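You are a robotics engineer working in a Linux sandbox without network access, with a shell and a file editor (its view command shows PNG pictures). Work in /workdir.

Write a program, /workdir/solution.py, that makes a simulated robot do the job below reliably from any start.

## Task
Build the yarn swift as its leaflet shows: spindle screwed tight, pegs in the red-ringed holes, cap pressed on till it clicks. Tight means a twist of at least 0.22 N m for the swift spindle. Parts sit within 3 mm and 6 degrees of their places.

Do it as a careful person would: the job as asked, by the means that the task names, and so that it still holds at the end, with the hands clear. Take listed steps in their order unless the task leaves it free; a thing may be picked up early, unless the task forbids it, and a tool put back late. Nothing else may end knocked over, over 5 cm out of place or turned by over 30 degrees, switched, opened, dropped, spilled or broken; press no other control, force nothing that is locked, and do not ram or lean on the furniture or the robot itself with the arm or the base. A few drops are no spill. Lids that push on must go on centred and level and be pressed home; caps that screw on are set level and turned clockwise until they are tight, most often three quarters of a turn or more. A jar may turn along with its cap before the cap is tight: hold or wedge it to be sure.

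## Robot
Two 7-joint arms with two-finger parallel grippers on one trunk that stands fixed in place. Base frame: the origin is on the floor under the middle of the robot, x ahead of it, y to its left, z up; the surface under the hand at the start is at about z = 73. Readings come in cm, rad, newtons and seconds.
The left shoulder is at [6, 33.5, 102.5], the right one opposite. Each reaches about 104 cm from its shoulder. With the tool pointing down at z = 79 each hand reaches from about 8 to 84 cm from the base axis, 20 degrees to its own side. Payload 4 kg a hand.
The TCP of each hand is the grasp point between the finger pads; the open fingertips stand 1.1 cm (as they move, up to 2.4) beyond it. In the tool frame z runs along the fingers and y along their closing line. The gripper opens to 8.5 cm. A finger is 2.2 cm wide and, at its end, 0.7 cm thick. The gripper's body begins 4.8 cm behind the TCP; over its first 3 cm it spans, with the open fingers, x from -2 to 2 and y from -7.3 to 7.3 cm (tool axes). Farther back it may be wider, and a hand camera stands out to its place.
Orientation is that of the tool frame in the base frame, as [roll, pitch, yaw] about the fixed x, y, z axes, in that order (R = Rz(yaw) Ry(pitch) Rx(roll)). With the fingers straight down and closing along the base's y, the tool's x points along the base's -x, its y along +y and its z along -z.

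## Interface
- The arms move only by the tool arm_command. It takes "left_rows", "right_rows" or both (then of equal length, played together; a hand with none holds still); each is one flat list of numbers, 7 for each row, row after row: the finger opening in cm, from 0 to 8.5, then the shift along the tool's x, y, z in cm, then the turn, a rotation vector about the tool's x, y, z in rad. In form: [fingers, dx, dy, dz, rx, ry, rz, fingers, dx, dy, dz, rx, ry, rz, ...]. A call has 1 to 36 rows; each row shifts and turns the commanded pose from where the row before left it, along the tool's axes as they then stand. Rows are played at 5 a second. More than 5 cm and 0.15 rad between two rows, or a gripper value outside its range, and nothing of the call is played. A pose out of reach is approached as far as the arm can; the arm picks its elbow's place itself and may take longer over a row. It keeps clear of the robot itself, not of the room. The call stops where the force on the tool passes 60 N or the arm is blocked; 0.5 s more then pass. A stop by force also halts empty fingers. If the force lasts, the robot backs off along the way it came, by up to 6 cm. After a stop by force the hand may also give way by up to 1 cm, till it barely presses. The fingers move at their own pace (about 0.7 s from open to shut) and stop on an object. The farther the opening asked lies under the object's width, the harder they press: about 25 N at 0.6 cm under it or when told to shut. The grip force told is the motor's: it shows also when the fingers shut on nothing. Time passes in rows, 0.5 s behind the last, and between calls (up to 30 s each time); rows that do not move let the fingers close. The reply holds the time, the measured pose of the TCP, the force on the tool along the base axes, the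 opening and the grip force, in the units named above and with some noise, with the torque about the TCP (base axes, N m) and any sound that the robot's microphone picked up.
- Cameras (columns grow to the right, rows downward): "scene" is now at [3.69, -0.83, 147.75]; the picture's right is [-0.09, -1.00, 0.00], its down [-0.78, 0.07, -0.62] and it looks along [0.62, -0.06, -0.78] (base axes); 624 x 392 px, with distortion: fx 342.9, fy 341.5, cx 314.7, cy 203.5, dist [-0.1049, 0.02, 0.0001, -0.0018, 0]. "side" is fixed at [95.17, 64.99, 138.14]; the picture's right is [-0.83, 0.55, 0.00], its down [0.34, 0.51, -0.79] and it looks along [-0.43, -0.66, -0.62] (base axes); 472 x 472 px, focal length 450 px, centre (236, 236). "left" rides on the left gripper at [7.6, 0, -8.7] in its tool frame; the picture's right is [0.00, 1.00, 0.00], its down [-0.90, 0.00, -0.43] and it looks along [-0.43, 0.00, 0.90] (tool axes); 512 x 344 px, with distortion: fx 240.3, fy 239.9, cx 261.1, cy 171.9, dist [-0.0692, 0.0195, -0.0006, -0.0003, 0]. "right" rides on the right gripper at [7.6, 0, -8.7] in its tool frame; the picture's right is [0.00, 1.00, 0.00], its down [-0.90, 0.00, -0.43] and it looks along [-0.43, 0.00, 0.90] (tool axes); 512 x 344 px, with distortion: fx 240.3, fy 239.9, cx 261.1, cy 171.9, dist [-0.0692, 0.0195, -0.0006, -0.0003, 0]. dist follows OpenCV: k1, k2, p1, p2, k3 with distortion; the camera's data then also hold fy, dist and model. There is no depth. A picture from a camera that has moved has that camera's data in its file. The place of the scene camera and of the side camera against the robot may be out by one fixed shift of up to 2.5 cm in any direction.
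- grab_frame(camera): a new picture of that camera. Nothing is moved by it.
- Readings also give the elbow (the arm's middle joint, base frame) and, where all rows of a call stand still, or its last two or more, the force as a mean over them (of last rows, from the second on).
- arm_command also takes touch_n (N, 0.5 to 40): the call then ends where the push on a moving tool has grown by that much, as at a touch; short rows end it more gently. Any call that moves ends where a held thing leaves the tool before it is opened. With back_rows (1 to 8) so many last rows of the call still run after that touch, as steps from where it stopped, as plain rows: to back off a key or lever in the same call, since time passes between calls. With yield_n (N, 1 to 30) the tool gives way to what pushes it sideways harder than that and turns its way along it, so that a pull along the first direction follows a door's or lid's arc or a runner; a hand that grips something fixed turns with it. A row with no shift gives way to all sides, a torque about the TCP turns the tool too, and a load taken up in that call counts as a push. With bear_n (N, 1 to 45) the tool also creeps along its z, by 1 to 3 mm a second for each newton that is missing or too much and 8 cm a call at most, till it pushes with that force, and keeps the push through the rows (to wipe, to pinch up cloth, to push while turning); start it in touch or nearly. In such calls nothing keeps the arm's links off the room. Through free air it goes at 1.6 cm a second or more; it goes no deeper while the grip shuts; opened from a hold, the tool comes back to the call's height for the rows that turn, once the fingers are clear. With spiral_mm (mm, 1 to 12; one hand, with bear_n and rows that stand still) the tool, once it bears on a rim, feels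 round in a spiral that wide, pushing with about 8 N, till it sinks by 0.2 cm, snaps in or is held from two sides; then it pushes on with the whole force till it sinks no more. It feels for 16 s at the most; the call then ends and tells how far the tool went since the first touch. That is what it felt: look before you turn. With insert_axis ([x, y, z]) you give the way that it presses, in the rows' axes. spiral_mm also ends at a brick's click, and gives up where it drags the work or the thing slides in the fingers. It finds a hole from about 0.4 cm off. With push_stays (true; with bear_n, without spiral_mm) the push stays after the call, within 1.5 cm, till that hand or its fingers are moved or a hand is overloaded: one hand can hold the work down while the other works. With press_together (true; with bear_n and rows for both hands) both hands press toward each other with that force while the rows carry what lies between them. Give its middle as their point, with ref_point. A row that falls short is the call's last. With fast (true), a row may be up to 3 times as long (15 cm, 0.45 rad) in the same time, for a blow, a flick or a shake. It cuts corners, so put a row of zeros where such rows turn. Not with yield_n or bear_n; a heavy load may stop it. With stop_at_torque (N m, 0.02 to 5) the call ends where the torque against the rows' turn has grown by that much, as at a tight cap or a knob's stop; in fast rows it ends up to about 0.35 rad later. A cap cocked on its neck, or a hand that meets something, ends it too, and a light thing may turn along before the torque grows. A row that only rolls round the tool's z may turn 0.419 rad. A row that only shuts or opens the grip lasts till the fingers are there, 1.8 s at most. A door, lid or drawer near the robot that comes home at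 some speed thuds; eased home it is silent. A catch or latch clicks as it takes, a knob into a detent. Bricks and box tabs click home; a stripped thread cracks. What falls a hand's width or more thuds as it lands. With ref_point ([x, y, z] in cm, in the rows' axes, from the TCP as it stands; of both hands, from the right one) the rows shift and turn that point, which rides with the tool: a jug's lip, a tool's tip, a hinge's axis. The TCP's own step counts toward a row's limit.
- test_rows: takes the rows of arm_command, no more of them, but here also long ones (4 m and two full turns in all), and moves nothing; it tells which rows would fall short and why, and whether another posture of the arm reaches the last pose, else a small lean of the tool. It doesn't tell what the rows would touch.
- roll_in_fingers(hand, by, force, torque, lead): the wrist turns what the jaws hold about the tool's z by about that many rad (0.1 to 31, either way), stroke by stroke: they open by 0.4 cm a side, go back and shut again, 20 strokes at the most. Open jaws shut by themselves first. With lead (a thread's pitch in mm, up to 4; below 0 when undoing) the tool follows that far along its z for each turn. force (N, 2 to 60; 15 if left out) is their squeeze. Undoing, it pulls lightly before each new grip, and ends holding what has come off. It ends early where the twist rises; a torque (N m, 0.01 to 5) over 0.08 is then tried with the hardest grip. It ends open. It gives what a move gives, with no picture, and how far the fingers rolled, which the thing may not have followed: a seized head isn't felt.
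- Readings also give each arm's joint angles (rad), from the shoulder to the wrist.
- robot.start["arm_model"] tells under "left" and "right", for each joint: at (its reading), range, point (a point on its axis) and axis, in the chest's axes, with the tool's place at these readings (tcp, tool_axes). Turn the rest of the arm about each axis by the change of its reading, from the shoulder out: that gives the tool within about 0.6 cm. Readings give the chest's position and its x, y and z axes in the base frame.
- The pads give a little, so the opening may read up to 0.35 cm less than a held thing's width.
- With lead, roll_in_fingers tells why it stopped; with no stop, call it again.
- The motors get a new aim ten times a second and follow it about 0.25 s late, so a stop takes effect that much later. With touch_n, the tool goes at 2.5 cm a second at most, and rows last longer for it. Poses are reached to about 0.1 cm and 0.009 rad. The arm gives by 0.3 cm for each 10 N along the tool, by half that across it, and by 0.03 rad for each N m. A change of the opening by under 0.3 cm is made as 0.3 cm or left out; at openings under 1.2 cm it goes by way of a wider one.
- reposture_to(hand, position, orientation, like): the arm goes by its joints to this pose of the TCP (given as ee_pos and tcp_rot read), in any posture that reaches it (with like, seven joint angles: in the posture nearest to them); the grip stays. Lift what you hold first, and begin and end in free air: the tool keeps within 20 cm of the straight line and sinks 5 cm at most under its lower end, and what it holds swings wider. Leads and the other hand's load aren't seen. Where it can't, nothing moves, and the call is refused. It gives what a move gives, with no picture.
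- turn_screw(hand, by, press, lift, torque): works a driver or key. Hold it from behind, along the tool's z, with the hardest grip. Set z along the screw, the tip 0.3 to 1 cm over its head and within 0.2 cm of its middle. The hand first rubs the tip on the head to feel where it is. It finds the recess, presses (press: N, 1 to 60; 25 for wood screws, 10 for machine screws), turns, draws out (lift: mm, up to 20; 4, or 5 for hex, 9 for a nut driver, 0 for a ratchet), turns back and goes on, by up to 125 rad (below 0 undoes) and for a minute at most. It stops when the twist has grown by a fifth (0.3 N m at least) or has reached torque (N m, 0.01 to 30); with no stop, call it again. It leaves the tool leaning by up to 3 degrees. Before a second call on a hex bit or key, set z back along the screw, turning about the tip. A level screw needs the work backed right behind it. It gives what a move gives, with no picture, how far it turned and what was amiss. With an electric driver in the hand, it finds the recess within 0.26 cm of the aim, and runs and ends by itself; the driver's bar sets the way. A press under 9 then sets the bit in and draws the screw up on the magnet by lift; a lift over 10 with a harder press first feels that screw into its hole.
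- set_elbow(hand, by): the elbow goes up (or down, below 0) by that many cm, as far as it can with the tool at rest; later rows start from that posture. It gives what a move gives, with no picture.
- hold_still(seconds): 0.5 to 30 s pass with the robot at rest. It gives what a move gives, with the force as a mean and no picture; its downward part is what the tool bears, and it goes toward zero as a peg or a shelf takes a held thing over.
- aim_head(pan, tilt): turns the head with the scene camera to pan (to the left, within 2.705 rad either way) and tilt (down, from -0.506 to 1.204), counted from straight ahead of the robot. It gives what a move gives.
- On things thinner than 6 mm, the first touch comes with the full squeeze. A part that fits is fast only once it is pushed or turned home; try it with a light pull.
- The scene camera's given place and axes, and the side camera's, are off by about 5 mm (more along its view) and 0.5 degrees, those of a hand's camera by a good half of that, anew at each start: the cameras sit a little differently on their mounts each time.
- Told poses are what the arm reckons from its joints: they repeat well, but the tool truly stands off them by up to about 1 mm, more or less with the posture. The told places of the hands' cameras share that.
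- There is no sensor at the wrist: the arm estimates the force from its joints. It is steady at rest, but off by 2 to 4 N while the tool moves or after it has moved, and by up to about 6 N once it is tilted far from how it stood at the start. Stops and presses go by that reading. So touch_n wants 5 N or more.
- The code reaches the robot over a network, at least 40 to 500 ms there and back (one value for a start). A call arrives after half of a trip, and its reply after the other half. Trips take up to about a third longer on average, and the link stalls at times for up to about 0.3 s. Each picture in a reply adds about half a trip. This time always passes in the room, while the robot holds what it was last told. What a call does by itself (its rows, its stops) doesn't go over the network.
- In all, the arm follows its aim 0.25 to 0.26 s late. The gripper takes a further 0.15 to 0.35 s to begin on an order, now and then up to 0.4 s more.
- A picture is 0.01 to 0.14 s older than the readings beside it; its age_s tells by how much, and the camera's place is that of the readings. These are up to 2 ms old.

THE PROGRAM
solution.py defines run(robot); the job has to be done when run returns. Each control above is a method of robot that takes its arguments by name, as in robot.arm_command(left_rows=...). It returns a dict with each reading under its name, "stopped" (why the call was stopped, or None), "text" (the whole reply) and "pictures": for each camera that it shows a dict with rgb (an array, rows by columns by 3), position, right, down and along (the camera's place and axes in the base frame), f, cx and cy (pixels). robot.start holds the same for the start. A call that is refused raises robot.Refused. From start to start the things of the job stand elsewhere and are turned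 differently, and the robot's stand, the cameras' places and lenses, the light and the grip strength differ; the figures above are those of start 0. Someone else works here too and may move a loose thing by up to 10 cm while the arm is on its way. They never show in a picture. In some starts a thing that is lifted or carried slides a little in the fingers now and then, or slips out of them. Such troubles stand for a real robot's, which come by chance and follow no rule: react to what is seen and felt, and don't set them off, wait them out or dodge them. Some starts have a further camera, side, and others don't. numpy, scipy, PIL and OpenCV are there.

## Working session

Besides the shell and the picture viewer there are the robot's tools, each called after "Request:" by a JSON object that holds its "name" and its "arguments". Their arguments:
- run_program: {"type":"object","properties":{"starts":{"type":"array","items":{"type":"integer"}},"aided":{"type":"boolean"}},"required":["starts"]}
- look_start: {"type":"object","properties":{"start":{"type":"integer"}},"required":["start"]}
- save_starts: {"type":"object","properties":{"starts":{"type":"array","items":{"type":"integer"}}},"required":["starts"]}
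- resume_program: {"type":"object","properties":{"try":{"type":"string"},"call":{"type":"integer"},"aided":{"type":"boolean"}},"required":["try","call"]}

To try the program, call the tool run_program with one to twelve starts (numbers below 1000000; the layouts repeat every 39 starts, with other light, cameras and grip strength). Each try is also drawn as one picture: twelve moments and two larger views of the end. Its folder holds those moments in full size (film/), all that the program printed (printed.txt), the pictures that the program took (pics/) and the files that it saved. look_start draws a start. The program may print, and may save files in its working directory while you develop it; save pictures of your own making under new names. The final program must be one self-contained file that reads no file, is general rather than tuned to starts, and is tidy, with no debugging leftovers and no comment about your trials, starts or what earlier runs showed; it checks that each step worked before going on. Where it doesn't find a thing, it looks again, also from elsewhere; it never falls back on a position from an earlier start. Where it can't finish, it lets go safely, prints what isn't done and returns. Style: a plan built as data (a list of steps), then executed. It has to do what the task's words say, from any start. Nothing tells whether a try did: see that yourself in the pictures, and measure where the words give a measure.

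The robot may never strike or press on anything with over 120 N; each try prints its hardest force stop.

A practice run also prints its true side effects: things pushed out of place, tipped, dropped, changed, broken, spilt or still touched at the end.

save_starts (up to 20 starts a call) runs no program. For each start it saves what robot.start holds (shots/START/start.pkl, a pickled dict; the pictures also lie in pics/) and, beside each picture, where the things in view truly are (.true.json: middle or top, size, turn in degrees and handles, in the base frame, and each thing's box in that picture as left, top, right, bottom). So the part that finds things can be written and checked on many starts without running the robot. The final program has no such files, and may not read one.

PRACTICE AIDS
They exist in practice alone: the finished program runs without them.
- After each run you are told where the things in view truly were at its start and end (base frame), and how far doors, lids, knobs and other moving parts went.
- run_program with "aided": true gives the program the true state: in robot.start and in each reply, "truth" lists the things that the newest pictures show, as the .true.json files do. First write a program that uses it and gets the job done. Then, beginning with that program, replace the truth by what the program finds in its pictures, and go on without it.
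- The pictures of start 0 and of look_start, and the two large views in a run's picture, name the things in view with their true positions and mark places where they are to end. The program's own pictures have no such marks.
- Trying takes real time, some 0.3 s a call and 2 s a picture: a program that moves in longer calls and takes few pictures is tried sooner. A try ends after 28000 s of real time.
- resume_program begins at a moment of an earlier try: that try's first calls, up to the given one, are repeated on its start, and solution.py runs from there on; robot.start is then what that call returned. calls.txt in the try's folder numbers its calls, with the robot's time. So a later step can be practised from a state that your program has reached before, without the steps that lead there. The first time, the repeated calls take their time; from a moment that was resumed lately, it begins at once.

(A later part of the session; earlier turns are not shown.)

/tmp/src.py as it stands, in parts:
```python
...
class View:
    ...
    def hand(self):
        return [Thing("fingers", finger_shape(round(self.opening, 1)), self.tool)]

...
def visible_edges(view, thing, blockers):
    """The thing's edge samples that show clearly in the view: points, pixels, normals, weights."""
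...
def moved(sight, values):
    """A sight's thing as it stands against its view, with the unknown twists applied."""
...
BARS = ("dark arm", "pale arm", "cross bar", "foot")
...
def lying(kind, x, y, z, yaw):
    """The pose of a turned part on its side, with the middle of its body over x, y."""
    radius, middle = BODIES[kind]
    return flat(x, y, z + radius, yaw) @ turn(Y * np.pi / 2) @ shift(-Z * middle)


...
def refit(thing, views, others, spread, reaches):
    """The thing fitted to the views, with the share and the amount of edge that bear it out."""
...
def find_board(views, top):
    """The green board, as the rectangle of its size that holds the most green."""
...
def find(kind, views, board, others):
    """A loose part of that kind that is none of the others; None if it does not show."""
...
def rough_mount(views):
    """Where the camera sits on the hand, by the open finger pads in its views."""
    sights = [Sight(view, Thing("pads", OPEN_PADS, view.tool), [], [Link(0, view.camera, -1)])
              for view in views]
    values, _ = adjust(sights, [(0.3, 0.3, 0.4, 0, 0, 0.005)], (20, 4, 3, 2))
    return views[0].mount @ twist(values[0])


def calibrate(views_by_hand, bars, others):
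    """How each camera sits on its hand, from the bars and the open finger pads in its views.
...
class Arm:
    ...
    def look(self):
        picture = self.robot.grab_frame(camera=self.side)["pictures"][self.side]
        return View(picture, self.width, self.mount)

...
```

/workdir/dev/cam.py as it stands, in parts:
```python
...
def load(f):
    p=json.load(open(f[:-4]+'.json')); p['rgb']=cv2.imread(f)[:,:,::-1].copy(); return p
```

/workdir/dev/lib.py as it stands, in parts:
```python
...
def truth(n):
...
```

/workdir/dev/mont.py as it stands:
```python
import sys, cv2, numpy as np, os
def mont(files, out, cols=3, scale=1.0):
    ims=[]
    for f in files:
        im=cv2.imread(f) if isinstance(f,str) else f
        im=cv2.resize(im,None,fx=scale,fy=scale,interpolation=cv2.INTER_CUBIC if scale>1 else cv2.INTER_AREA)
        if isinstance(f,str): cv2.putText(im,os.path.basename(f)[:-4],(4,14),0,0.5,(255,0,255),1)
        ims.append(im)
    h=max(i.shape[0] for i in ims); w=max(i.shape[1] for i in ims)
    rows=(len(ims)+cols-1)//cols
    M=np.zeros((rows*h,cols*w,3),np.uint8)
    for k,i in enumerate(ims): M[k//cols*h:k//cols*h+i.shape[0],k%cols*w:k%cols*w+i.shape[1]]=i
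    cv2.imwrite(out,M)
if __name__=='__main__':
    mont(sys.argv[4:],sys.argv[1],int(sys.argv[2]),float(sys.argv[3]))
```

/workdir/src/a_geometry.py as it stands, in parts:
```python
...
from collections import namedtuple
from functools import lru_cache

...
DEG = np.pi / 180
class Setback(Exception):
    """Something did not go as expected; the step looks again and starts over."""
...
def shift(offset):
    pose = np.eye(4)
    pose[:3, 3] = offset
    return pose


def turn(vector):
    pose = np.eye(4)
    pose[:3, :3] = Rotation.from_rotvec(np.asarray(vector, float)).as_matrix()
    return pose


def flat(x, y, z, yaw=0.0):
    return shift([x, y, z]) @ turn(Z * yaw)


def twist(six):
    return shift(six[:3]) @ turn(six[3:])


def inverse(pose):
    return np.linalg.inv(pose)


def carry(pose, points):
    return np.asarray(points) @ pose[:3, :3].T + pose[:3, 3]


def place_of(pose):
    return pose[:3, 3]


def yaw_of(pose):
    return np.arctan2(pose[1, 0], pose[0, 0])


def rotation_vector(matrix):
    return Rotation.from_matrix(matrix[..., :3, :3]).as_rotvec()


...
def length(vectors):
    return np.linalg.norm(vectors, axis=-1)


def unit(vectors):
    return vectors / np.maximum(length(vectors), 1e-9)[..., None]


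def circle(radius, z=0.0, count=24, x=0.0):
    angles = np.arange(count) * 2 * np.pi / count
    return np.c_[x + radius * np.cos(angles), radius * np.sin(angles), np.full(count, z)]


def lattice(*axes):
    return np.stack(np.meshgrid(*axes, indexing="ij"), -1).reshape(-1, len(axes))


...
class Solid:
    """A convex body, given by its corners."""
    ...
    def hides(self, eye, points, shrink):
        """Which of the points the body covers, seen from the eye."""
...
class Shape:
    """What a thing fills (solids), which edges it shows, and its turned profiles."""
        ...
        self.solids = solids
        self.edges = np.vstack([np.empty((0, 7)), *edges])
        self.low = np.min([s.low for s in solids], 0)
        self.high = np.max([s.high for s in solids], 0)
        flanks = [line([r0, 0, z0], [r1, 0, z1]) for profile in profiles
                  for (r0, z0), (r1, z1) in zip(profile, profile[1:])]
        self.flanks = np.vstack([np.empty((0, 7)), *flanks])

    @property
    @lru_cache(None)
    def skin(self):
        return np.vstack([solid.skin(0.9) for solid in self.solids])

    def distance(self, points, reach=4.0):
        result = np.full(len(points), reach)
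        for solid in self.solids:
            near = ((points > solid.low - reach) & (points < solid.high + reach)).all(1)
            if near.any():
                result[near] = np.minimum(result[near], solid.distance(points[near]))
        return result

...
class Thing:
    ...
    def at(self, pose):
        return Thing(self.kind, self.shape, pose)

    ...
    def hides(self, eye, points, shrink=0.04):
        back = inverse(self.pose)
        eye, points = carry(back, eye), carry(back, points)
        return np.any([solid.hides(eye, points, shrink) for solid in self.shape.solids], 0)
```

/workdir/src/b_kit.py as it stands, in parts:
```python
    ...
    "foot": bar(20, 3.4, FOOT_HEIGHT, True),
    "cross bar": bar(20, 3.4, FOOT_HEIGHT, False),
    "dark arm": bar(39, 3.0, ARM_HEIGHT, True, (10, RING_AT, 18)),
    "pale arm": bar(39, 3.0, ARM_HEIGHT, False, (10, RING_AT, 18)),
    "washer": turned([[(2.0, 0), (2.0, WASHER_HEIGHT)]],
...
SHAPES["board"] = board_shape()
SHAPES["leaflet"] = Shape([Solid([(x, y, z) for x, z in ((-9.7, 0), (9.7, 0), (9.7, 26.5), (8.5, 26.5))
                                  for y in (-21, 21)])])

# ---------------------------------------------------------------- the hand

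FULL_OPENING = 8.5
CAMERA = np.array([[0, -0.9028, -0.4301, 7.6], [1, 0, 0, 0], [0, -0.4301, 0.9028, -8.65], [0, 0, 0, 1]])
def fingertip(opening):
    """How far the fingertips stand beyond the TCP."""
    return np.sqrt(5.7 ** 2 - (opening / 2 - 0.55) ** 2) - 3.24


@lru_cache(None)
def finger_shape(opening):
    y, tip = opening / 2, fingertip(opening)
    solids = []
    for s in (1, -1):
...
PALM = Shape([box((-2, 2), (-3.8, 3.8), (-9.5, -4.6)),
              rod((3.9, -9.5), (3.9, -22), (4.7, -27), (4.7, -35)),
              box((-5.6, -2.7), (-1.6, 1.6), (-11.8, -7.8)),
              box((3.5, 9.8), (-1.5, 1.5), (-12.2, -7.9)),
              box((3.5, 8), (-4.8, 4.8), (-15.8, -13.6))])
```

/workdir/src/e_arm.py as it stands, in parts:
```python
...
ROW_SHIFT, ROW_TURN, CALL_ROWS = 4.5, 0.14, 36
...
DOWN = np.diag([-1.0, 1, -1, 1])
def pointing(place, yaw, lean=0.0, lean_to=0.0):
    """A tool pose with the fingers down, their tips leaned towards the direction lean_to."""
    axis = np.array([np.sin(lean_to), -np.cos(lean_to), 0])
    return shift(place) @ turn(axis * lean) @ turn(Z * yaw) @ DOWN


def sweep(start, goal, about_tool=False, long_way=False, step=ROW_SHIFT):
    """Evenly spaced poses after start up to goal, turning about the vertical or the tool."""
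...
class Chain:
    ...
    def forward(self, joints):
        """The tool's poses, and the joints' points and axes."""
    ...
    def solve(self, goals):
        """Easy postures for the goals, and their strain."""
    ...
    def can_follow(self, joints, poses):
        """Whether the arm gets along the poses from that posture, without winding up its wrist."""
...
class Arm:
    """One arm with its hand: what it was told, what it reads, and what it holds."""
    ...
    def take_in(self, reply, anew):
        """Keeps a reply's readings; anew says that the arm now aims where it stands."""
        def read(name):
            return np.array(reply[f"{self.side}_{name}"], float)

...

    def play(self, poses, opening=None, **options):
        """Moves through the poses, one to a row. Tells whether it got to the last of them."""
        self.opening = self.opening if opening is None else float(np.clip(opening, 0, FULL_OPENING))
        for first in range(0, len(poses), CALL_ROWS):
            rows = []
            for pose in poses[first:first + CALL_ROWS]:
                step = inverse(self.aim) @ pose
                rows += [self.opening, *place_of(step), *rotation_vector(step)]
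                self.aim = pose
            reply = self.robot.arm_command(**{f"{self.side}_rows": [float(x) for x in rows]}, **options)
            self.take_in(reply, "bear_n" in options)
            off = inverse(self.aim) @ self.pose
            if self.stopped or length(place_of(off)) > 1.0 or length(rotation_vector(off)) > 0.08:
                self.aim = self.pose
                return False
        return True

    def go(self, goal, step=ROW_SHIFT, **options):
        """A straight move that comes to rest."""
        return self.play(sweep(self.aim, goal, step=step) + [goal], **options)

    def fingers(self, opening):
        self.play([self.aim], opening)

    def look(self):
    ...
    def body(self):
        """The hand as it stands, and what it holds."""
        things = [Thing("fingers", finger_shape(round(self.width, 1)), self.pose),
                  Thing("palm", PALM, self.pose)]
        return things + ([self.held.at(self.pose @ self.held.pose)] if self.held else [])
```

```bash
cd /workdir; python3 - <<'E'
s=open('/workdir/src/e_arm.py').read()
a=s.index('    def play(self'); b=s.index('    def go(self')
s=s[:a]+'''    def rows_through(self, poses):
        rows = []
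        for pose in poses:
            step = inverse(self.aim) @ pose
            rows += [self.opening, *place_of(step), *rotation_vector(step)]
            self.aim = pose
        return [float(number) for number in rows]

    def fell_short(self):
        off = inverse(self.aim) @ self.pose
        if length(place_of(off)) > 1.0 or length(rotation_vector(off)) > 0.08:
            self.aim = self.pose
            return True
        return bool(self.stopped)

'''+s[b:]
s=s.replace("return self.play(sweep(self.aim, goal, step=step) + [goal], **options)","return play({self: sweep(self.aim, goal, step=step) + [goal]}, **options)")
s=s.replace("        self.play([self.aim], opening)\n","        self.opening = float(np.clip(opening, 0, FULL_OPENING))\n        play({self: [self.aim]})\n")
s+='''

def play(moves, **options):
    """Moves each arm through its poses, one to a row. Tells whether they got to the last."""
    count = max(map(len, moves.values()))
    moves = {arm: poses + poses[-1:] * (count - len(poses)) for arm, poses in moves.items()}
    for first in range(0, count, CALL_ROWS):
        rows = {f"{arm.side}_rows": arm.rows_through(poses[first:first + CALL_ROWS])
                for arm, poses in moves.items()}
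        reply = next(iter(moves)).robot.arm_command(**rows, **options)
        for arm in moves:
            arm.take_in(reply, "bear_n" in options)
        if any([arm.fell_short() for arm in moves]):
            return False
    return True
'''
open('/workdir/src/e_arm.py','w').write(s)
s=open('/workdir/src/a_geometry.py').read()
s=s.replace('''    @property
    @lru_cache(None)
    def skin(self):
        return np.vstack([solid.skin(0.9) for solid in self.solids])
''','''    @lru_cache(None)
    def skin(self, spacing=0.9):
        return np.vstack([solid.skin(spacing) for solid in self.solids])
''')
s=s.replace('''def place_of(pose):''','''def carry_each(poses, points):
    return points @ np.swapaxes(poses[..., :3, :3], -1, -2) + poses[..., None, :3, 3]


def raised(pose, by):
    return shift(Z * by) @ pose


def place_of(pose):''')
open('/workdir/src/a_geometry.py','w').write(s)
s=open('/workdir/src/b_kit.py').read()
a=s.index('SHAPES["leaflet"]'); b=s.index('# ---------------------------------------------------------------- the hand')
s=s[:a]+'''SHAPES["leaflet"] = Shape([Solid([(x, y, z) for x, z in ((-9.8, 0), (9.7, 0), (4.4, 26.6), (3.0, 26.6))
                                  for y in (-21, 21)])])
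LEAFLET_AT = np.array([19.0, 0, 0])


'''+s[b:]
open('/workdir/src/b_kit.py','w').write(s)
E
cat > src/f_planning.py <<'E'


# ---------------------------------------------------------------- room to move

class Relief:
    """How high things stand over each spot, to keep hands and loads clear of them."""

    STEP, CORNER, SIZE = 0.2, np.array([0.0, -90.0]), (650, 900)

    def __init__(self, things, floor):
        self.floor, self.widened = floor, {}
        self.top = np.zeros(self.SIZE, np.float32)
        for thing in things:
            for solid in thing.shape.solids:
                self.add(solid, thing.pose)

    def add(self, solid, pose):
        corners = carry(pose, solid.corners)
        cells = self.cells(corners)
        low, high = cells.min(0), cells.max(0) + 1
        covered = np.zeros(high - low, np.uint8)
        cv2.fillConvexPoly(covered, cv2.convexHull((cells - low)[:, ::-1].astype(np.int32)), 1)
        spots = lattice(*map(range, low, high)) * self.STEP + self.CORNER
        planes = solid.planes @ inverse(pose)
        planes = planes[planes[:, 2] > 0.2]
        height = (-(spots @ planes[:, :2].T + planes[:, 3]) / planes[:, 2]).min(1, initial=corners[:, 2].max())
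        patch = self.top[low[0]:high[0], low[1]:high[1]]
        np.maximum(patch, covered * height.reshape(covered.shape), out=patch)

    def cells(self, points):
        cells = np.round((points[..., :2] - self.CORNER) / self.STEP).astype(int)
        return cells.clip(0, np.subtract(self.SIZE, 1))

    def clear(self, points, margin):
        """Whether the points, all of each set, keep that margin from things and stay off the floor."""
        if margin not in self.widened:
            disc = cv2.getStructuringElement(cv2.MORPH_ELLIPSE, (2 * round(margin / self.STEP) + 1,) * 2)
            self.widened[margin] = np.maximum(cv2.dilate(self.top, disc) + margin / 2, self.floor + 0.04)
        cells = self.cells(points)
        return (points[..., 2] > self.widened[margin][cells[..., 0], cells[..., 1]]).all(-1)

    def crowding(self, poses, opening):
        """A cost for how near the hand comes to things in these poses; infinite if it touches."""
        fingers = carry_each(poses, finger_shape(round(opening, 1)).skin())
        palm = carry_each(poses, PALM.skin(1.6))
        cost = np.where(self.clear(fingers, 0.2) & self.clear(palm - 0.4 * Z, 1.0), 0.0, np.inf)
        return cost + 1.0 * ~self.clear(fingers, 0.6) + 0.7 * ~self.clear(palm - 1.2 * Z, 2.4)


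def hand_points(arm, opening):
    """Points on the hand and its load, in the tool's frame."""
    points = [finger_shape(round(opening, 1)).skin(), PALM.skin(1.6)]
    return np.vstack(points + ([carry(arm.held.pose, arm.held.shape.skin())] if arm.held else []))


def limbs(chain, joints):
    """Points along the middle of the upper arm and the forearm, for each posture."""
    points = chain.forward(joints)[1]
    parts = np.linspace(0, 1, 7)[:, None]
    return np.concatenate([points[:, None, a] * (1 - parts) + points[:, None, b] * parts
                           for a, b in ((1, 3), (3, 5))], 1)


def apart(poses, points, other, margin):
    """For each pose, whether these points of a hand keep that margin from the other arm."""
    skin = [carry(thing.pose, thing.shape.skin(1.6)) for thing in other.body()]
    placed = carry_each(np.asarray(poses), points)
    near = cKDTree(np.vstack(skin)).query(placed, distance_upper_bound=margin)[0]
    core = cKDTree(limbs(other.chain, other.joints[None])[0]).query(placed, distance_upper_bound=margin + 5)[0]
    return np.isinf(near).all(1) & np.isinf(core).all(1)


def route(arm, goal, relief, other):
    """Poses that take the hand up, over things and down to the goal; None if there are none."""
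    points = hand_points(arm, max(arm.opening, arm.width))
    start, ends = arm.aim, (arm.aim[2, 3], goal[2, 3])
    ways = [(False, False), (True, False), (True, True), (False, True)]
    for over in (0, 2, 4, 6, 9, 12, 16, 20, 25, 30):
        height = min(ends) + over
        up, down = raised(start, max(height - ends[0], 0)), raised(goal, max(height - ends[1], 0))
        for about_tool, long_way in ways:
            across = sweep(up, down, about_tool, long_way)
            checked = np.array([up] + sweep(up, down, about_tool, long_way, 1.5))
            if not relief.clear(carry_each(checked, points) - 0.6 * Z, 1.6).all():
                continue
            rise = sweep(start, up, step=2.5) + [up] if up[2, 3] > ends[0] else []
            sink = [down] + sweep(down, goal, step=2.5) if down[2, 3] > ends[1] else []
            poses = rise + across + sink
            if arm.chain.can_follow(arm.joints, poses) and apart(poses, points[::3], other, 2.5).all():
                return poses + [goal]
    return None


# ---------------------------------------------------------------- grips

Grip = namedtuple("Grip", "pose cost")
Transfer = namedtuple("Transfer", "cost arm hold opening goal")
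WIDTHS = {"foot": 3.4, "cross bar": 3.4, "dark arm": 3.0, "pale arm": 3.0,
          "washer": 4.0, "spindle": 4.2, "peg": 1.8, "cap": 2.6}
# For turned parts: the height that is gripped, and how far the fingertips may pass it.
HOLDS = {"washer": (0.2, (0.5, 0.1)), "spindle": (2.0, (1.0,)),
         "peg": (6.4, (1.4, 0.6, 0.0)), "cap": (1.35, (1.0, 0.6, 0.2))}
HOVER, PLAY = 5.0, (2.2, 1.0)


@lru_cache(None)
def grips(kind):
    """The tool's poses on a part, all with the fingers closing along the part's y."""
    def grip(point, tilt, beyond, cost):
        back = shift(Z * (beyond - fingertip(WIDTHS[kind])))
        return Grip(shift(point) @ turn(Y * tilt * DEG) @ DOWN @ back, cost)

    if kind in BARS:
        return [grip([along, 0, 0.2 + 1.1 * abs(np.sin(tilt * DEG))], tilt, 0, cost + (tilt / 30) ** 2)
                for along, cost in ((3.4, 0), (4.4, 0.8), (-3.4, 2.5), (-4.4, 3.3), (6.5, 4))
                for tilt in range(-30, 31, 10)]
    height, passes = HOLDS[kind]
    tilts = (-10, 0, 10, 20, 180) if kind == "washer" else np.arange(-180, 180, 11.25)
    return [grip(Z * height, tilt, beyond, n) for n, beyond in enumerate(passes) for tilt in tilts]


def likenesses(kind, pose):
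    """The poses in which a part fills the same place as in this one."""
    if kind in BARS:
        return np.array([pose, pose @ turn(Z * np.pi)])
    if abs(pose[2, 2]) < 0.95:
        pose = pose @ turn(Z * np.arctan2(pose[2, 1], pose[2, 0]))
    return np.array([pose @ turn(Z * angle) for angle in np.arange(0, 360, 15) * DEG])


def hand_costs(arm, tools, relief, opening, hover):
    """What it costs to have the tool in each pose and that far above it, and the wrist's angle."""
    costs, wrists = np.full(len(tools), np.inf), np.zeros(len(tools))
    lean = np.arccos(np.clip(-tools[:, 2, 2], -1, 1))
    fit = np.flatnonzero((lean < 62 * DEG) & (np.abs(tools[:, 2, 1]) < 0.27))
    if len(fit):
        joints, strain = arm.chain.solve(tools[fit])
        strain = (strain + arm.chain.solve(raised(tools[fit], hover))[1]) / 2
        wrists[fit] = joints[:, 6]
        fit, strain = fit[np.isfinite(strain)], strain[np.isfinite(strain)]
    if len(fit):
        costs[fit] = (strain + relief.crowding(tools[fit], opening) + (lean[fit] / (35 * DEG)) ** 2
                      + 12 * np.abs(tools[fit, 2, 1]))
    return costs, wrists


def transfers(kind, start, goals, arms, relief, goal_relief, entry=0.0):
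    """For each goal, the cheapest way to take the part from the start and set it there."""
    on_part = np.array([grip.pose for grip in grips(kind)])
    grip_costs = np.array([grip.cost for grip in grips(kind)])
    starts = likenesses(kind, start)
    if kind in BARS:
        edge = shift(Z * 0.8)
        starts = np.array([raised(pose, abs(lean) * 2.6) @ edge @ turn(X * lean) @ inverse(edge)
                           for pose in starts for lean in (0, 0.12, -0.12, 0.24, -0.24)])
    ends = np.array([likenesses(kind, goal) for goal in goals])
    picks = starts[None] @ on_part[:, None]
    best = [Transfer(np.inf, None, None, None, None)] * len(goals)
    for arm in arms:
        tries = [hand_costs(arm, picks.reshape(-1, 4, 4), relief, WIDTHS[kind] + gap, HOVER) for gap in PLAY]
        pick_costs = np.array([costs + n for n, (costs, _) in enumerate(tries)]).reshape(2, *picks.shape[:2])
        pick_wrists = tries[0][1].reshape(picks.shape[:2])
        for g in np.flatnonzero(np.isfinite(pick_costs).any((0, 2))):
            costs, wrists = hand_costs(arm, ends.reshape(-1, 4, 4) @ on_part[g], goal_relief,
                                       WIDTHS[kind] + PLAY[1], entry + 2)
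            costs, wrists = costs.reshape(ends.shape[:2]), wrists.reshape(ends.shape[:2])
            total = (grip_costs[g] + pick_costs[:, g].min(0)[:, None] + costs[:, None]
                     + 0.15 * np.abs(wrists[:, None] - pick_wrists[g][:, None])
                     + 0.05 * np.abs(pick_wrists[g] - arm.joints[6])[:, None])
            for n, table in enumerate(total):
                s, e = np.unravel_index(table.argmin(), table.shape)
                if table[s, e] < best[n].cost:
                    hold = inverse(start) @ starts[s], on_part[g]
                    opening = WIDTHS[kind] + PLAY[pick_costs[:, g, s].argmin()]
                    best[n] = Transfer(table[s, e], arm, hold, opening, ends[n, e])
    return best


# ---------------------------------------------------------------- places to look from

def viewpoints(mount, target, leans, distances):
    """Tool poses from which the hand's camera has the target in the upper middle of its picture."""
    poses = []
    for bearing, lean, distance in lattice(np.arange(0, 360, 15) * DEG, np.multiply(leans, DEG), distances):
        for side in (0, np.pi):
            camera = (shift(target) @ turn(Z * bearing) @ turn(Y * lean) @ shift(Z * distance)
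                      @ turn(X * np.pi) @ turn(Z * (side + np.pi / 2)) @ turn(X * -0.12))
            poses.append(camera @ inverse(mount))
    return np.array(poses)


def ranked_viewpoints(arm, other, target, relief, blockers, leans, distances, across=None):
    """Reachable, unhindered viewpoints of the target, best first.

    With across, a direction, those that look at right angles to it are preferred.
    """
    tools = viewpoints(arm.mount, target, leans, distances)
    tools = np.vstack([tools[tools[:, 2, 2] < -0.45], arm.aim[None]])
    joints, costs = arm.chain.solve(tools)
    costs += relief.crowding(raised(tools, -2.0), FULL_OPENING)
    costs += 0.02 * length((tools - arm.aim)[:, :3, 3]) + 0.1 * np.abs(joints[:, 6] - arm.joints[6])
    cameras = tools @ arm.mount
    sights = target - cameras[:, :3, 3]
    costs[((unit(sights) * cameras[:, :3, 2]).sum(1) < 0.93) | (length(sights) > max(distances) + 1)] = np.inf
    costs += 0.08 * length(sights)
    if across is not None:
        costs += 3 * (unit(sights) @ unit(across)) ** 2 + 2 * (unit(sights[:, :2]) @ unit(across[:2])) ** 2
    gaps = length(limbs(arm.chain, joints)[:, :, None] - limbs(other.chain, other.joints[None])).min((1, 2))
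    costs += np.where(gaps < 14, np.inf, np.maximum(22 - gaps, 0) * 0.2)
    around = target + np.vstack([circle(1.0, 0.3, 6), Z * 1.5])
    for n in np.argsort(costs)[:np.isfinite(costs).sum()]:
        if (apart(tools[n:n + 1], hand_points(arm, FULL_OPENING), other, 3.5)[0]
                and not any(thing.hides(place_of(cameras[n]), around).any() for thing in blockers)):
            yield tools[n]
E
cat > /tmp/v.py <<'E'
exec(open('/workdir/dev/lib.py').read())
class R: pass
r=R(); r.start=pickle.load(open(f'shots/0/start.pkl','rb'))
arms=[Arm(r,s) for s in('left','right')]
T=truth(0)
for t in T:
    if t.kind=='spindle': t.pose=lying('spindle',72.6+.8,36.9,73.9,156*DEG)
print([t.kind for t in T])
B=[t for t in T if t.kind=='board'][0]
site=B.pose@flat(-10,0,0,0)
for t in T:
    if t.kind in('board','leaflet'): continue
    t0=time.time(); rel=Relief([u for u in T if u is not t],73.9); t1=time.time()
    g=site if t.kind=='foot' else raised(site,6)
    b=transfers(t.kind,t.pose,[g],arms,rel,rel)[0]
    if b.arm is None: print(t.kind,'none'); continue
    pick=t.pose@b.hold[0]@b.hold[1]; pl=b.goal@b.hold[1]
    print(t.kind,round(t1-t0,2),round(time.time()-t1,2),b.cost.round(2),b.arm.side,b.opening,pick[:3,3],pick[:3,2],pick[:3,0],'->',pl[:3,2],pl[:3,0])
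t0=time.time(); P=route(arms[0],pointing((65,0,85),0.5),rel,arms[1]); print(len(P),time.time()-t0)
arms[0].pose=arms[0].aim=P[-1]; arms[0].joints=arms[0].chain.solve([P[-1]])[0][0]
t0=time.time(); v=next(ranked_viewpoints(arms[1],arms[0],np.array([65,0,78]),rel,arms[0].body(),(45,58),(17,21),np.array([65,0,78])-place_of(P[-1]@CAMERA))); print(v,v@CAMERA,time.time()-t0)
E
python3 /tmp/v.py
```

```text
['foot', 'cross bar', 'washer', 'dark arm', 'pale arm', 'peg', 'peg', 'peg', 'peg', 'spindle', 'cap', 'board']
foot 0.0 0.96 0.27 right 5.6 [66.007 -3.115 76.443] [ 0.  0. -1.] [-0.326  0.946  0.   ] -> [ 0.  0. -1.] [-1.    -0.017  0.   ]
cross bar 0.0 0.69 0.37 left 5.6 [74.281 22.298 76.443] [ 0.  0. -1.] [ 0.035 -0.999  0.   ] -> [ 0.  0. -1.] [1.    0.017 0.   ]
washer 0.0 0.31 0.01 left 6.2 [60.1   31.4   76.672] [ 0.  0. -1.] [-0.961 -0.276  0.   ] -> [ 0.  0. -1.] [-1.    -0.017  0.   ]
dark arm 0.0 1.02 0.3 right 5.2 [50.559 14.701 76.48 ] [ 0.  0. -1.] [-0.017  1.     0.   ] -> [ 0.  0. -1.] [1.    0.017 0.   ]
pale arm 0.0 0.98 0.31 right 5.2 [ 51.659 -29.299  76.48 ] [ 0.  0. -1.] [-0.017  1.     0.   ] -> [ 0.  0. -1.] [-1.    -0.017  0.   ]
peg 0.0 1.29 0.01 right 4.0 [ 66.7   -28.5    83.149] [ 0.  0. -1.] [-0.875  0.485  0.   ] -> [ 0.  0. -1.] [-0.97   0.242  0.   ]
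peg 0.0 1.13 0.01 right 4.0 [ 66.9   -37.5    83.149] [ 0.  0. -1.] [-0.875  0.485  0.   ] -> [ 0.  0. -1.] [-1.    -0.017  0.   ]
peg 0.0 1.16 0.01 right 4.0 [ 74.7   -28.3    83.149] [ 0.  0. -1.] [-0.875  0.485  0.   ] -> [ 0.  0. -1.] [-1.    -0.017  0.   ]
peg 0.0 0.98 0.02 right 4.0 [ 74.9   -37.3    83.149] [ 0.  0. -1.] [-0.719  0.695  0.   ] -> [ 0.  0. -1.] [-0.97   0.242  0.   ]
spindle 0.0 0.15 4.58 left 5.2 [72.322 37.38  76.83 ] [ 0.646 -0.288 -0.707] [ 0.646 -0.288  0.707] -> [ 0.707  0.012 -0.707] [-0.707 -0.012 -0.707]
cap 0.0 1.36 0.02 right 4.800000000000001 [ 61.2  -17.    76.66] [ 0.  0. -1.] [-0.978  0.208  0.   ] -> [ 0.  0. -1.] [-0.97   0.242  0.   ]
7 0.03584432601928711Traceback (most recent call last):
  File "/tmp/v.py", line 21, in <module>
    t0=time.time(); v=next(ranked_viewpoints(arms[1],arms[0],np.array([65,0,78]),rel,arms[0].body(),(45,58),(17,21),np.array([65,0,78])-place_of(P[-1]@CAMERA))); print(v,v@CAMERA,time.time()-t0)
                      ~~~~^^^^^^^^^^^^^^^^^^^^^^^^^^^^^^^^^^^^^^^^^^^^^^^^^^^^^^^^^^^^^^^^^^^^^^^^^^^^^^^^^^^^^^^^^^^^^^^^^^^^^^^^^^^^^^^^^^^^^^^^^^^^^^^^^^^^^^
StopIteration
```

```bash
cd /workdir; cat >> /tmp/v.py <<'E'
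E
python3 - <<'E'
s=open('/tmp/v.py').read().split("t0=time.time(); v=next")[0].replace("for t in T:\n    if t.kind in('board','leaflet'): continue","for t in T[:1]:\n    if t.kind in('board','leaflet'): continue")
s+='''
arm,other=arms[1],arms[0]; target=np.array([65,0,78.])
tools=viewpoints(CAMERA,target,(45,58),(17,21)); tools=tools[tools[:,2,2]<-0.45]; print(len(tools))
j,c=arm.chain.solve(tools); print(np.isfinite(c).sum())
cr=rel.crowding(raised(tools,-2),8.5); print(np.isfinite(cr).sum())
gaps = length(limbs(arm.chain, j)[:, :, None] - limbs(other.chain, other.joints[None])).min((1, 2)); print((gaps>14).sum())
ap=apart(tools,hand_points(arm,8.5),other,3.5); print(ap.sum())
ok=np.isfinite(c)&np.isfinite(cr)&(gaps>14)&ap; print(ok.sum()); print(np.c_[tools[:,:3,3],tools[:,:3,2],(tools@CAMERA)[:,:3,3],gaps,c,cr,ap][np.isfinite(c)][::3].round(1))
'''
exec(s)
E
```

```text
['foot', 'cross bar', 'washer', 'dark arm', 'pale arm', 'peg', 'peg', 'peg', 'peg', 'spindle', 'cap', 'board']
foot 0.0 0.97 0.27 right 5.6 [66.007 -3.115 76.443] [ 0.  0. -1.] [-0.326  0.946  0.   ] -> [ 0.  0. -1.] [-1.    -0.017  0.   ]
7 0.029720067977905273
96
48
96
73
0
0
[[ 64.3   1.2  85.7   0.2  -0.4  -0.9  59.   10.4  90.    4.4   0.    0.    0. ]
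 [ 61.8   5.6  87.3   0.3  -0.5  -0.8  56.1  15.4  89.1   8.4   1.3   0.    0. ]
 [ 62.8   2.2  85.1   0.4  -0.4  -0.8  54.8  10.2  87.    8.8   0.    0.    0. ]
 [ 61.4   2.1  88.5   0.4  -0.2  -0.9  52.1   7.4  92.8   4.7   0.    0.    0. ]
 [ 63.7   0.4  85.7   0.4  -0.1  -0.9  53.4   3.1  90.    8.6   0.    0.    0. ]
 [ 58.8   1.7  87.3   0.6  -0.2  -0.8  47.8   4.6  89.1  14.5   0.    0.    0. ]
 [ 61.9   0.   85.1   0.6  -0.   -0.8  50.6   0.   87.   17.8   0.    0.    0. ]
 [ 60.9  -1.1  88.5   0.4   0.1  -0.9  50.7  -3.8  92.8  15.1   0.    0.    0. ]
 [ 63.8  -0.7  85.7   0.4   0.2  -0.9  54.6  -6.   90.   14.8   0.    0.    0. ]
 [ 59.4  -3.2  87.3   0.5   0.3  -0.8  49.6  -8.9  89.1  25.6   0.    0.    0. ]
 [ 62.8  -2.2  85.1   0.4   0.4  -0.8  54.8 -10.2  87.   23.7   0.    0.    0. ]
 [ 63.9  -4.1  88.5   0.1   0.4  -0.9  61.2 -14.3  92.8  18.    0.    0.    0. ]
 [ 65.   -1.4  85.7   0.    0.4  -0.9  65.  -12.   90.   15.4   0.    0.    0. ]
 [ 65.   -6.4  87.3   0.    0.6  -0.8  65.  -17.8  89.1  26.6   0.    0.    0. ]
 [ 65.8  -2.9  85.1  -0.2   0.6  -0.8  68.7 -13.9  87.   23.8   0.    0.    0. ]
 [ 67.1  -3.6  88.5  -0.2   0.4  -0.9  72.4 -12.9  92.8  18.    0.1   0.    0. ]]
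```

```bash
cd /workdir; python3 - <<'E'
s=open('/workdir/src/f_planning.py').read()
a=s.index('def viewpoints('); b=s.index('def ranked_viewpoints')
s=s[:a]+'''def viewpoints(mount, target, leans, distances):
    """Tool poses from which the hand's camera has the target in the upper middle of its picture."""
    poses = []
    for lean, distance, side, up in lattice(np.multiply(leans, DEG), distances, (-1, 1), (0.05, 0.35)):
        camera = turn(Y * lean) @ shift(Z * distance) @ turn(X * np.pi) @ turn(Z * side * np.pi / 2) @ turn(X * -up)
        poses.append(camera @ inverse(mount))
    bearings = np.array([shift(target) @ turn(Z * angle) for angle in np.arange(0, 360, 15) * DEG])
    return (bearings[:, None] @ np.array(poses)).reshape(-1, 4, 4)


'''+s[b:]
s=s.replace("tools[tools[:, 2, 2] < -0.45]","tools[tools[:, 2, 2] < -0.55]").replace(".sum(1) < 0.93)",".sum(1) < 0.92)")
open('/workdir/src/f_planning.py','w').write(s)
s=open('/tmp/v.py').read().replace("for t in T:\n    if t.kind in('board','leaflet'): continue","for t in T[:1]:\n    if t.kind in('board','leaflet'): continue").replace("(17,21)","(19,23,28)")
exec(s)
E
```

```text
['foot', 'cross bar', 'washer', 'dark arm', 'pale arm', 'peg', 'peg', 'peg', 'peg', 'spindle', 'cap', 'board']
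foot 0.0 0.99 0.27 right 5.6 [66.007 -3.115 76.443] [ 0.  0. -1.] [-0.326  0.946  0.   ] -> [ 0.  0. -1.] [-1.    -0.017  0.   ]
7 0.033716678619384766
[[  0.157  -0.966  -0.206  68.172]
 [ -0.587  -0.259   0.767 -11.84 ]
 [ -0.794  -0.     -0.608  93.617]
 [  0.      0.      0.      1.   ]] [[ -0.966  -0.054  -0.253  71.146]
 [ -0.259   0.2     0.945 -22.936]
 [ -0.      0.978  -0.207  92.838]
 [  0.      0.      0.      1.   ]] 0.07905268669128418
```

```bash
cd /workdir; cat > src/g_cell.py <<'E'


# ---------------------------------------------------------------- the work place

PEGS = ["peg 1", "peg 2", "peg 3", "peg 4"]
PARTS = [*BARS, *PEGS, "washer", "spindle", "cap"]


def kind_of(name):
    return "peg" if name in PEGS else name


def nearest_likeness(kind, pose, to):
    """Of the poses in which a part fills the same place as in pose, the one nearest to another."""
    yaw = yaw_of(inverse(pose) @ to)
    return pose @ turn(Z * (np.round(yaw / np.pi) * np.pi if kind in BARS else yaw))


class Cell:
    """The two arms, and what is known of the things on the table."""

    def __init__(self, robot):
        self.arms = [Arm(robot, "left"), Arm(robot, "right")]
        self.things = {}
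        self.built = []
        self.floor = SURFACE_GUESS + BOARD_THICKNESS

    def other(self, arm):
        return self.arms[arm is self.arms[0]]

    def all_but(self, *names):
        return [thing for name, thing in self.things.items() if name not in names]

    def relief(self, *without):
        return Relief(self.all_but(*without), self.floor)

    def hands(self, view):
        """What of the arms can hide things in this view, beside the camera's own fingers."""
        return [thing for arm in self.arms for thing in arm.body()
                if arm.mount is not view.mount or thing.kind not in ("fingers", "palm")]

    # ------------------------------------------------------------ moving

    def rest_pose(self, arm):
        return pointing((36, arm.sign * 44, self.floor + 26), arm.sign * 120 * DEG)

    def travel(self, arm, goal):
        """Takes the hand over things to the goal; the other one gives way if it must."""
        other, relief = self.other(arm), self.relief()
        poses = route(arm, goal, relief, other)
        if poses is None and other.held is None:
            self.park(other)
            poses = route(arm, goal, relief, other)
        if poses is None and arm.held is None:
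            self.park(arm)
            poses = route(arm, goal, relief, other)
        if poses is None:
            raise Setback(f"the {arm.side} hand has no free way")
        if not play({arm: poses}):
            raise Setback(f"the {arm.side} hand did not get there: {arm.stopped}")

    def park(self, arm):
        """Takes an empty hand out of the way, into an easy posture."""
        goal = self.rest_pose(arm)
        if length(place_of(arm.pose - goal)) > 1:
            poses = route(arm, goal, self.relief(), self.other(arm))
            play({arm: poses or sweep(arm.aim, raised(arm.aim, max(goal[2, 3] + 6 - arm.aim[2, 3], 0)))})
        self.unwind(arm, goal)

    def unwind(self, arm, goal):
        """Goes to the goal by the joints, if the posture is far from the easy one there."""
        now, easy = arm.chain.solve([arm.aim, goal])[0]
        if np.abs(arm.joints - now)[:6].max() > 0.9 or abs(arm.joints[6] - easy[6]) > 3:
            arm.call("reposture_to", position=place_of(goal).tolist(), like=easy.tolist(),
                     orientation=Rotation.from_matrix(goal[:3, :3]).as_euler("xyz").tolist())

    # ------------------------------------------------------------ looking

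    def look_with_both(self, centres, offset, yaw, lean):
        """One view from each hand, in mirrored poses beside the two centres."""
        goals = {arm: pointing(centre + np.multiply(offset, (1, arm.sign, 1)), arm.sign * yaw * DEG,
                               lean * DEG, arm.sign * yaw * DEG) for arm, centre in zip(self.arms, centres)}
        relief, moves = self.relief(), {}
        for arm, goal in goals.items():
            arm.opening = FULL_OPENING
            self.unwind(arm, goal)
            moves[arm] = route(arm, goal, relief, self.other(arm)) or [arm.aim]
        play(moves)
        return [arm.look() for arm in self.arms]

    def survey(self):
        """Finds the board, learns how the cameras sit on the hands, and finds all the parts."""
        self.things = {}
        high = self.floor + 33
        play({arm: sweep(arm.aim, raised(arm.aim, max(high - arm.aim[2, 3], 0))) for arm in self.arms})
        pairs, board = [], None
        for x, yaw, lean in ((46, 20, 12), (52, 90, 0), (40, 40, 25)):
            pairs.append(self.look_with_both([np.zeros(3)] * 2, (x, 26, high), yaw, lean))
            board = find_board(sum(pairs, []), self.floor)
            if board:
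                break
        if board is None:
            raise Setback("the green board does not show")
        self.set_board(board)
        halves = carry(board.pose, [(-8, 22, 0), (-8, -22, 0)])
        for offset, yaw, lean in (((-4, 0, 27), 80, 0), ((-10, 0, 25), 165, -10), ((-8, 0, 17), 100, 0)):
            pairs.append(self.look_with_both(halves, offset, yaw, lean))
        by_hand, views = list(zip(*pairs)), sum(pairs, [])
        self.set_mounts(by_hand, [rough_mount(own) for own in by_hand])
        self.find_all(BARS, views)
        bars = [self.things[name] for name in BARS if name in self.things]
        mounts, higher = calibrate(by_hand, bars, [self.things["leaflet"]])
        self.set_mounts(by_hand, mounts)
        self.floor += higher
        self.things = {}
        self.set_board(find_board(views, self.floor) or board)
        self.find_all(PARTS, views)

    def set_mounts(self, views_by_hand, mounts):
        for arm, views, mount in zip(self.arms, views_by_hand, mounts):
            arm.mount = mount
            for view in views:
                view.mount = mount

    def set_board(self, board):
        self.things["board"] = board
        self.things["leaflet"] = Thing("leaflet", SHAPES["leaflet"], board.pose @ shift(LEAFLET_AT))

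    def find_all(self, names, views):
        for name in names:
            found = find(kind_of(name), views, self.things["board"], self.all_but("board", name))
            if found:
                self.things[name] = found

    def watch(self, arm, target, leans=(45, 58), distances=(19, 23, 28), across=None):
        """Brings the hand's camera to where it sees the target well."""
        other = self.other(arm)
        blockers = other.body() + [thing for thing in self.things.values()
                                   if thing.distance(target[None])[0] > 2.5]
        arm.opening = FULL_OPENING
        relief = self.relief()
        for tool in islice(ranked_viewpoints(arm, other, target, relief, blockers, leans, distances, across), 6):
            if tool is arm.aim or np.allclose(tool, arm.aim):
                return True
            poses = route(arm, tool, relief, other)
            if poses and play({arm: poses}):
                return True
        return False

    def locate(self, name, view):
        """Measures a part where it was last seen. Tells whether it is still about there."""
        others = self.all_but(name) + self.hands(view)
        fitted, share, amount = refit(self.things[name], [view], others, (0.5, 0.5, 0, 0, 0, 0.06), (12, 4, 3, 2))
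        if share > 0.45 and amount > 20:
            self.things[name] = fitted
            return True
        return False

    # ------------------------------------------------------------ handling

    def pick(self, name, transfer):
        """Takes a part from where it lies and lifts it clear."""
        arm, (spin, grip) = transfer.arm, transfer.hold
        arm.opening = transfer.opening
        self.travel(arm, raised(self.things[name].pose @ spin @ grip, HOVER))
        if not self.locate(name, arm.look()):
            raise Setback(f"the {name} is not where it was")
        part = self.things[name]
        tool = part.pose @ spin @ grip
        arm.go(raised(tool, HOVER - 1))
        if not arm.go(tool, step=0.5, touch_n=8) and arm.pose[2, 3] > tool[2, 3] + 0.3:
            raise Setback(f"the fingers met something above the {name}")
        arm.fingers(WIDTHS[part.kind] - 0.8)
        if abs(arm.width - WIDTHS[part.kind] + 0.1) > 0.45:
            raise Setback(f"the fingers did not close on the {name}")
        arm.held = self.things.pop(name).at(inverse(grip))
        if not arm.go(raised(arm.aim, 3.0), step=0.8, ):
            raise Setback(f"the {name} did not come up: {arm.stopped}")

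    def let_go(self, arm, name):
        """Opens the fingers and lifts them off the part."""
        self.things[name], arm.held = arm.held.at(arm.pose @ arm.held.pose), None
        arm.fingers(WIDTHS[kind_of(name)] + PLAY[1])
        arm.go(raised(arm.aim, HOVER), step=1.2)

    def measure(self, arm, views, marks, seat):
        """Measures the held part and the parts that it goes on, in the first view's reckoning.

        Returns the seat as it then stands.
        """
        tool = views[0].tool
        held = arm.held.at(tool @ arm.held.pose)
        spreads = [(0.25, 0.04, 0.25, 0.008, 0.05, 0.008), (0.3, 0.3, 0.04, 0.002, 0.002, 0.03)]
        frames = [tool @ shift(Z * 1.5), seat]
        sights = []
        for view in views:
            links = []
            if view is not views[0]:
                links.append(Link(len(spreads), shift(place_of(seat)), -1))
                spreads.append((0.1, 0.1, 0.1, 0.003, 0.003, 0.003))
            blockers = view.hand() + self.hands(view)
            hands = [thing for thing in blockers if thing.kind in ("fingers", "palm")]
            sights.append(Sight(view, held, hands + self.all_but(), [Link(0, frames[0], 1)] + links))
            sights += [Sight(view, self.things[mark], blockers + self.all_but(mark), [Link(1, frames[1], 1)] + links)
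                       for mark in marks]
        values, scores = adjust(sights, spreads, (10, 4, 3, 2, 2))
        held_by, marks_by = (frame @ twist(value) @ inverse(frame) for frame, value in zip(frames, values))
        arm.held = held.at(inverse(tool) @ held_by @ held.pose)
        for mark in marks:
            self.things[mark] = self.things[mark].at(marks_by @ self.things[mark].pose)
        return marks_by @ seat

    def line_up(self, arm, tool, seat, height):
        """Brings the held part, last seen with the tool at that pose, that high over its seat."""
        now = tool @ arm.held.pose
        goal = raised(nearest_likeness(arm.held.kind, seat, now), height)
        wanted = goal @ inverse(now) @ arm.pose
        for gain in (1.0, 0.7, 0.5):
            off = inverse(arm.pose) @ wanted
            miss = carry(off @ arm.held.pose, -Z * 1.5) - carry(arm.held.pose, -Z * 1.5)
            if length(miss) < 0.025 and length(rotation_vector(off)) < 0.006:
                break
            arm.go(arm.aim @ twist(gain * np.r_[place_of(off), rotation_vector(off)]), step=0.6)
E
sed -i 's/^from functools import lru_cache/from functools import lru_cache\nfrom itertools import islice/' src/a_geometry.py
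cat > dev/z_dev.py <<'E'


# ================================================================ development hooks
import pickle, time as _time, base64, zlib
np.set_printoptions(suppress=True, linewidth=200, precision=3)
LOG = open('log.txt', 'w')
COUNT = [0, 0]
def note(*a):
    print(*a, file=LOG, flush=True)
def six(P):
    return np.r_[P[:3, 3], rotation_vector(P)]
class Spy:
    def __init__(s, robot):
        s._r = robot; s.start = robot.start; s.Refused = robot.Refused; s.truth = {}; s.t = 0; s.pics = []
    def __getattr__(s, name):
        f = getattr(s._r, name)
        def call(**k):
            r = f(**k); COUNT[0] += 1
            if name == 'grab_frame':
                p = r['pictures'][k['camera']]; s.pics.append(dict(p, call=COUNT[0], cam=k['camera']))
                note(f'  #{COUNT[0]} look {k["camera"]} pic{len(s.pics)-1}')
                return r
            s.t = r.get('time', s.t); s.last = r
            sides = [h for h in ('left', 'right') if h + '_rows' in k or k.get('hand') == h] or ['left', 'right']
            o = {a: b for a, b in k.items() if not a.endswith('_rows') and a not in ('like', 'orientation', 'hand')}
            n = max([len(b) // 7 for a, b in k.items() if a.endswith('_rows')] + [0])
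            for h in sides:
                if h + '_ee_pos' not in r: note(r['text']); break
                note(f'  #{COUNT[0]} t{s.t:.1f} {name[:7]} {h[0]} n{n} {o or ""} p{r[h+"_ee_pos"]} w{r[h+"_width"]} F{r[h+"_wrist_force"]} M{r[h+"_moment"]}',
                     f'q{np.round(r[h+"_joint angles"],1).tolist()}' if n > 8 or name == 'reposture_to' else '', r['stopped'] or '')
            extra = [l for l in r['text'].split('\n') if not l.startswith(('left_', 'right_', 'time', 'chest', 'head'))]
            if extra and (o or 'ound' in r['text']): note('     >', ' | '.join(extra)[:400])
            return r
        return call
def overlay(view, things, blockers, scale=3, pad=20):
    im = cv2.resize(np.clip(view.image[:, :, ::-1], 0, 255).astype(np.uint8), None, fx=scale, fy=scale, interpolation=cv2.INTER_CUBIC)
    allp = [np.zeros((0, 2))]
    for t, bl in zip(things, blockers):
        _, px, nr, w = visible_edges(view, t, bl); allp.append(px)
        for p, ww in zip(px, w):
            cv2.circle(im, tuple(int(v) for v in np.round(((p + 0.5) * scale - 0.5) * 16)), 14, (255, 255, 0) if ww > 0.35 else (255, 0, 255), -1, cv2.LINE_AA, 4)
    allp = np.vstack(allp)
    if len(allp):
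        lo = np.maximum((allp.min(0) - pad) * scale, 0).astype(int); hi = ((allp.max(0) + pad) * scale).astype(int)
        im = im[lo[1]:hi[1], lo[0]:hi[0]]
    return im
_adjust = adjust
DRAW = [None]
def adjust(sights, spreads, reaches):
    values, scores = _adjust(sights, spreads, reaches)
    if DRAW[0]:
        COUNT[1] += 1
        note(f'     fit{COUNT[1]} {DRAW[0]}', *values.round(3), ' '.join(f'{s.thing.kind[:4]}:{a:.0f}/{b:.0f}' for s, (a, b) in zip(sights, scores)))
        for k, v in enumerate(dict.fromkeys(s.view for s in sights)):
            ss = [s for s in sights if s.view is v]
            cv2.imwrite(f'fit{COUNT[1]:03d}_{k}.jpg', overlay(v, [moved(s, values) for s in ss], [s.blockers for s in ss]))
    return values, scores
def trace(cls, name, draw=False):
    if not hasattr(cls, name): return
    f = getattr(cls, name)
    def g(self, *a, **k):
        d = ' '.join(x if isinstance(x, str) else x.side if isinstance(x, Arm) else getattr(x, 'part', '') if isinstance(x, tuple) and hasattr(x, 'part') else f'[{x.arm.side} cost {x.cost:.1f} open {x.opening:.1f}]' if isinstance(x, Transfer) else '' for x in a)
        note(f'{name} {d}'); old = DRAW[0]; DRAW[0] = name if draw else None
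        try: return f(self, *a, **k)
        except Setback as e:
            note(f'  SETBACK in {name}: {e}'); raise
        finally: DRAW[0] = old
    setattr(cls, name, g)
for _n in ('survey', 'pick', 'let_go', 'park', 'watch', 'travel', 'line_up', 'find_all', 'search', 'set_down', 'mate', 'insert', 'recover', 'fit', 'tighten', 'fetch'):
    trace(Cell, _n)
for _n in ('locate', 'measure', 'inspect'):
    trace(Cell, _n, True)
def state(cell):
    return dict(things={n: (t.kind, t.pose) for n, t in cell.things.items()}, built=list(cell.built), floor=cell.floor,
                arms=[dict(mount=a.mount, aim=a.aim, opening=a.opening, joints=a.joints, pose=a.pose, width=a.width, held=a.held and (a.held.kind, a.held.pose)) for a in cell.arms],
                model=cell.arms[0].robot.start['arm_model'], call=COUNT[0])
def save(cell, tag):
    note(f'=== {tag} at call {COUNT[0]}')
    for n, t in cell.things.items():
        if n not in ('leaflet',): note(f'      {n:10s}', t.pose[:3, 3], t.pose[:3, 2], round(yaw_of(t.pose) / DEG, 1))
    pickle.dump(state(cell), open(f'state_{COUNT[0]}.pkl', 'wb'))
def begin(robot):
    spy = Spy(robot)
    S = pickle.loads(zlib.decompress(base64.b64decode(RESUME))) if RESUME else None
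    if S:
        spy.start = dict(robot.start, arm_model=S['model']); COUNT[0] = S['call']
        spy.start.setdefault('chest position', [0, 0, 102.47]); spy.start.setdefault('chest axes', np.eye(3))
    cell = Cell(spy)
    if S:
        cell.things = {n: Thing(k, SHAPES[k], p) for n, (k, p) in S['things'].items()}; cell.built = S['built']; cell.floor = S['floor']
        for a, d in zip(cell.arms, S['arms']):
            a.mount, a.aim, a.opening = d['mount'], d['aim'], d['opening']
            a.held = d['held'] and Thing(d['held'][0], SHAPES[d['held'][0]], d['held'][1])
    return spy, cell
def finish(spy):
    pickle.dump(spy.pics, open('pics.pkl', 'wb'))
E
cat > dev/build.py <<'E'
import sys, glob, base64, zlib
src=''.join(open(f).read() for f in sorted(glob.glob('/workdir/src/*.py')))
args=sys.argv[1:]
if args:
    resume=base64.b64encode(zlib.compress(open(args[1],'rb').read())).decode() if len(args)>1 else None
    src+=open('/workdir/dev/z_dev.py').read()+f'\nRESUME={resume!r}\n'+open(args[0]).read()
open('/workdir/solution.py','w').write(src)
print(len(src.splitlines()),'lines')
E
cat > dev/x1.py <<'E'
def place(cell, name, seat, marks, entry, depth=0.1):
    kind = kind_of(name)
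    rel = cell.relief(name)
    tr = transfers(kind, cell.things[name].pose, [seat], cell.arms, rel, rel, entry)[0]
    note('transfer', tr.cost)
    cell.pick(name, tr); arm = tr.arm
    cell.travel(arm, raised(tr.goal @ tr.hold[1], entry + 1.4))
    if marks:
        helper = cell.other(arm); tgt = place_of(seat) + Z * (entry if kind not in ('spindle', 'peg') else 0.5)
        ok = cell.watch(helper, tgt, across=tgt - place_of(arm.pose @ arm.mount))
        for h in (entry + 0.3, entry + 0.3):
            views = [arm.look()] + ([helper.look()] if ok else [])
            seat = cell.measure(arm, views, marks, seat)
            now = views[0].tool @ arm.held.pose
            note('   off', six(inverse(nearest_likeness(kind, seat, now)) @ now))
            cell.line_up(arm, views[0].tool, seat, h)
        h = entry + 0.3
    else: h = entry + 1.4
    save(cell, 'over ' + name)
    z0 = arm.pose[2, 3]
    arm.go(raised(arm.aim, -h - 0.3), step=0.15, touch_n=6)
    note('   left over', h - (z0 - arm.pose[2, 3]))
    return arm, seat
def run(robot):
    spy, cell = begin(robot)
    try:
        cell.survey(); save(cell, 'survey')
        site = cell.things['board'].pose @ flat(-10, 0, 0, np.pi / 2)
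        arm, _ = place(cell, 'foot', site, [], 0); cell.let_go(arm, 'foot'); cell.locate('foot', arm.look()); save(cell, 'foot')
        arm, seat = place(cell, 'cross bar', cell.things['foot'].pose @ turn(Z * np.pi / 2), ['foot'], 1.0)
        cell.let_go(arm, 'cross bar'); cell.things['cross bar'].pose = seat; cell.locate('cross bar', arm.look()); save(cell, 'cross')
        arm, seat = place(cell, 'spindle', raised(cell.things['cross bar'].pose, 2.0), ['foot', 'cross bar'], STUD)
        arm.look(); cell.other(arm).look()
        save(cell, 'spindle in')
        cell.let_go(arm, 'spindle'); arm.look(); cell.other(arm).look(); save(cell, 'spindle')
    except Setback as e:
        print('setback', e)
    finally:
        finish(spy)
E
python3 dev/build.py dev/x1.py
```

```text
1448 lines
```

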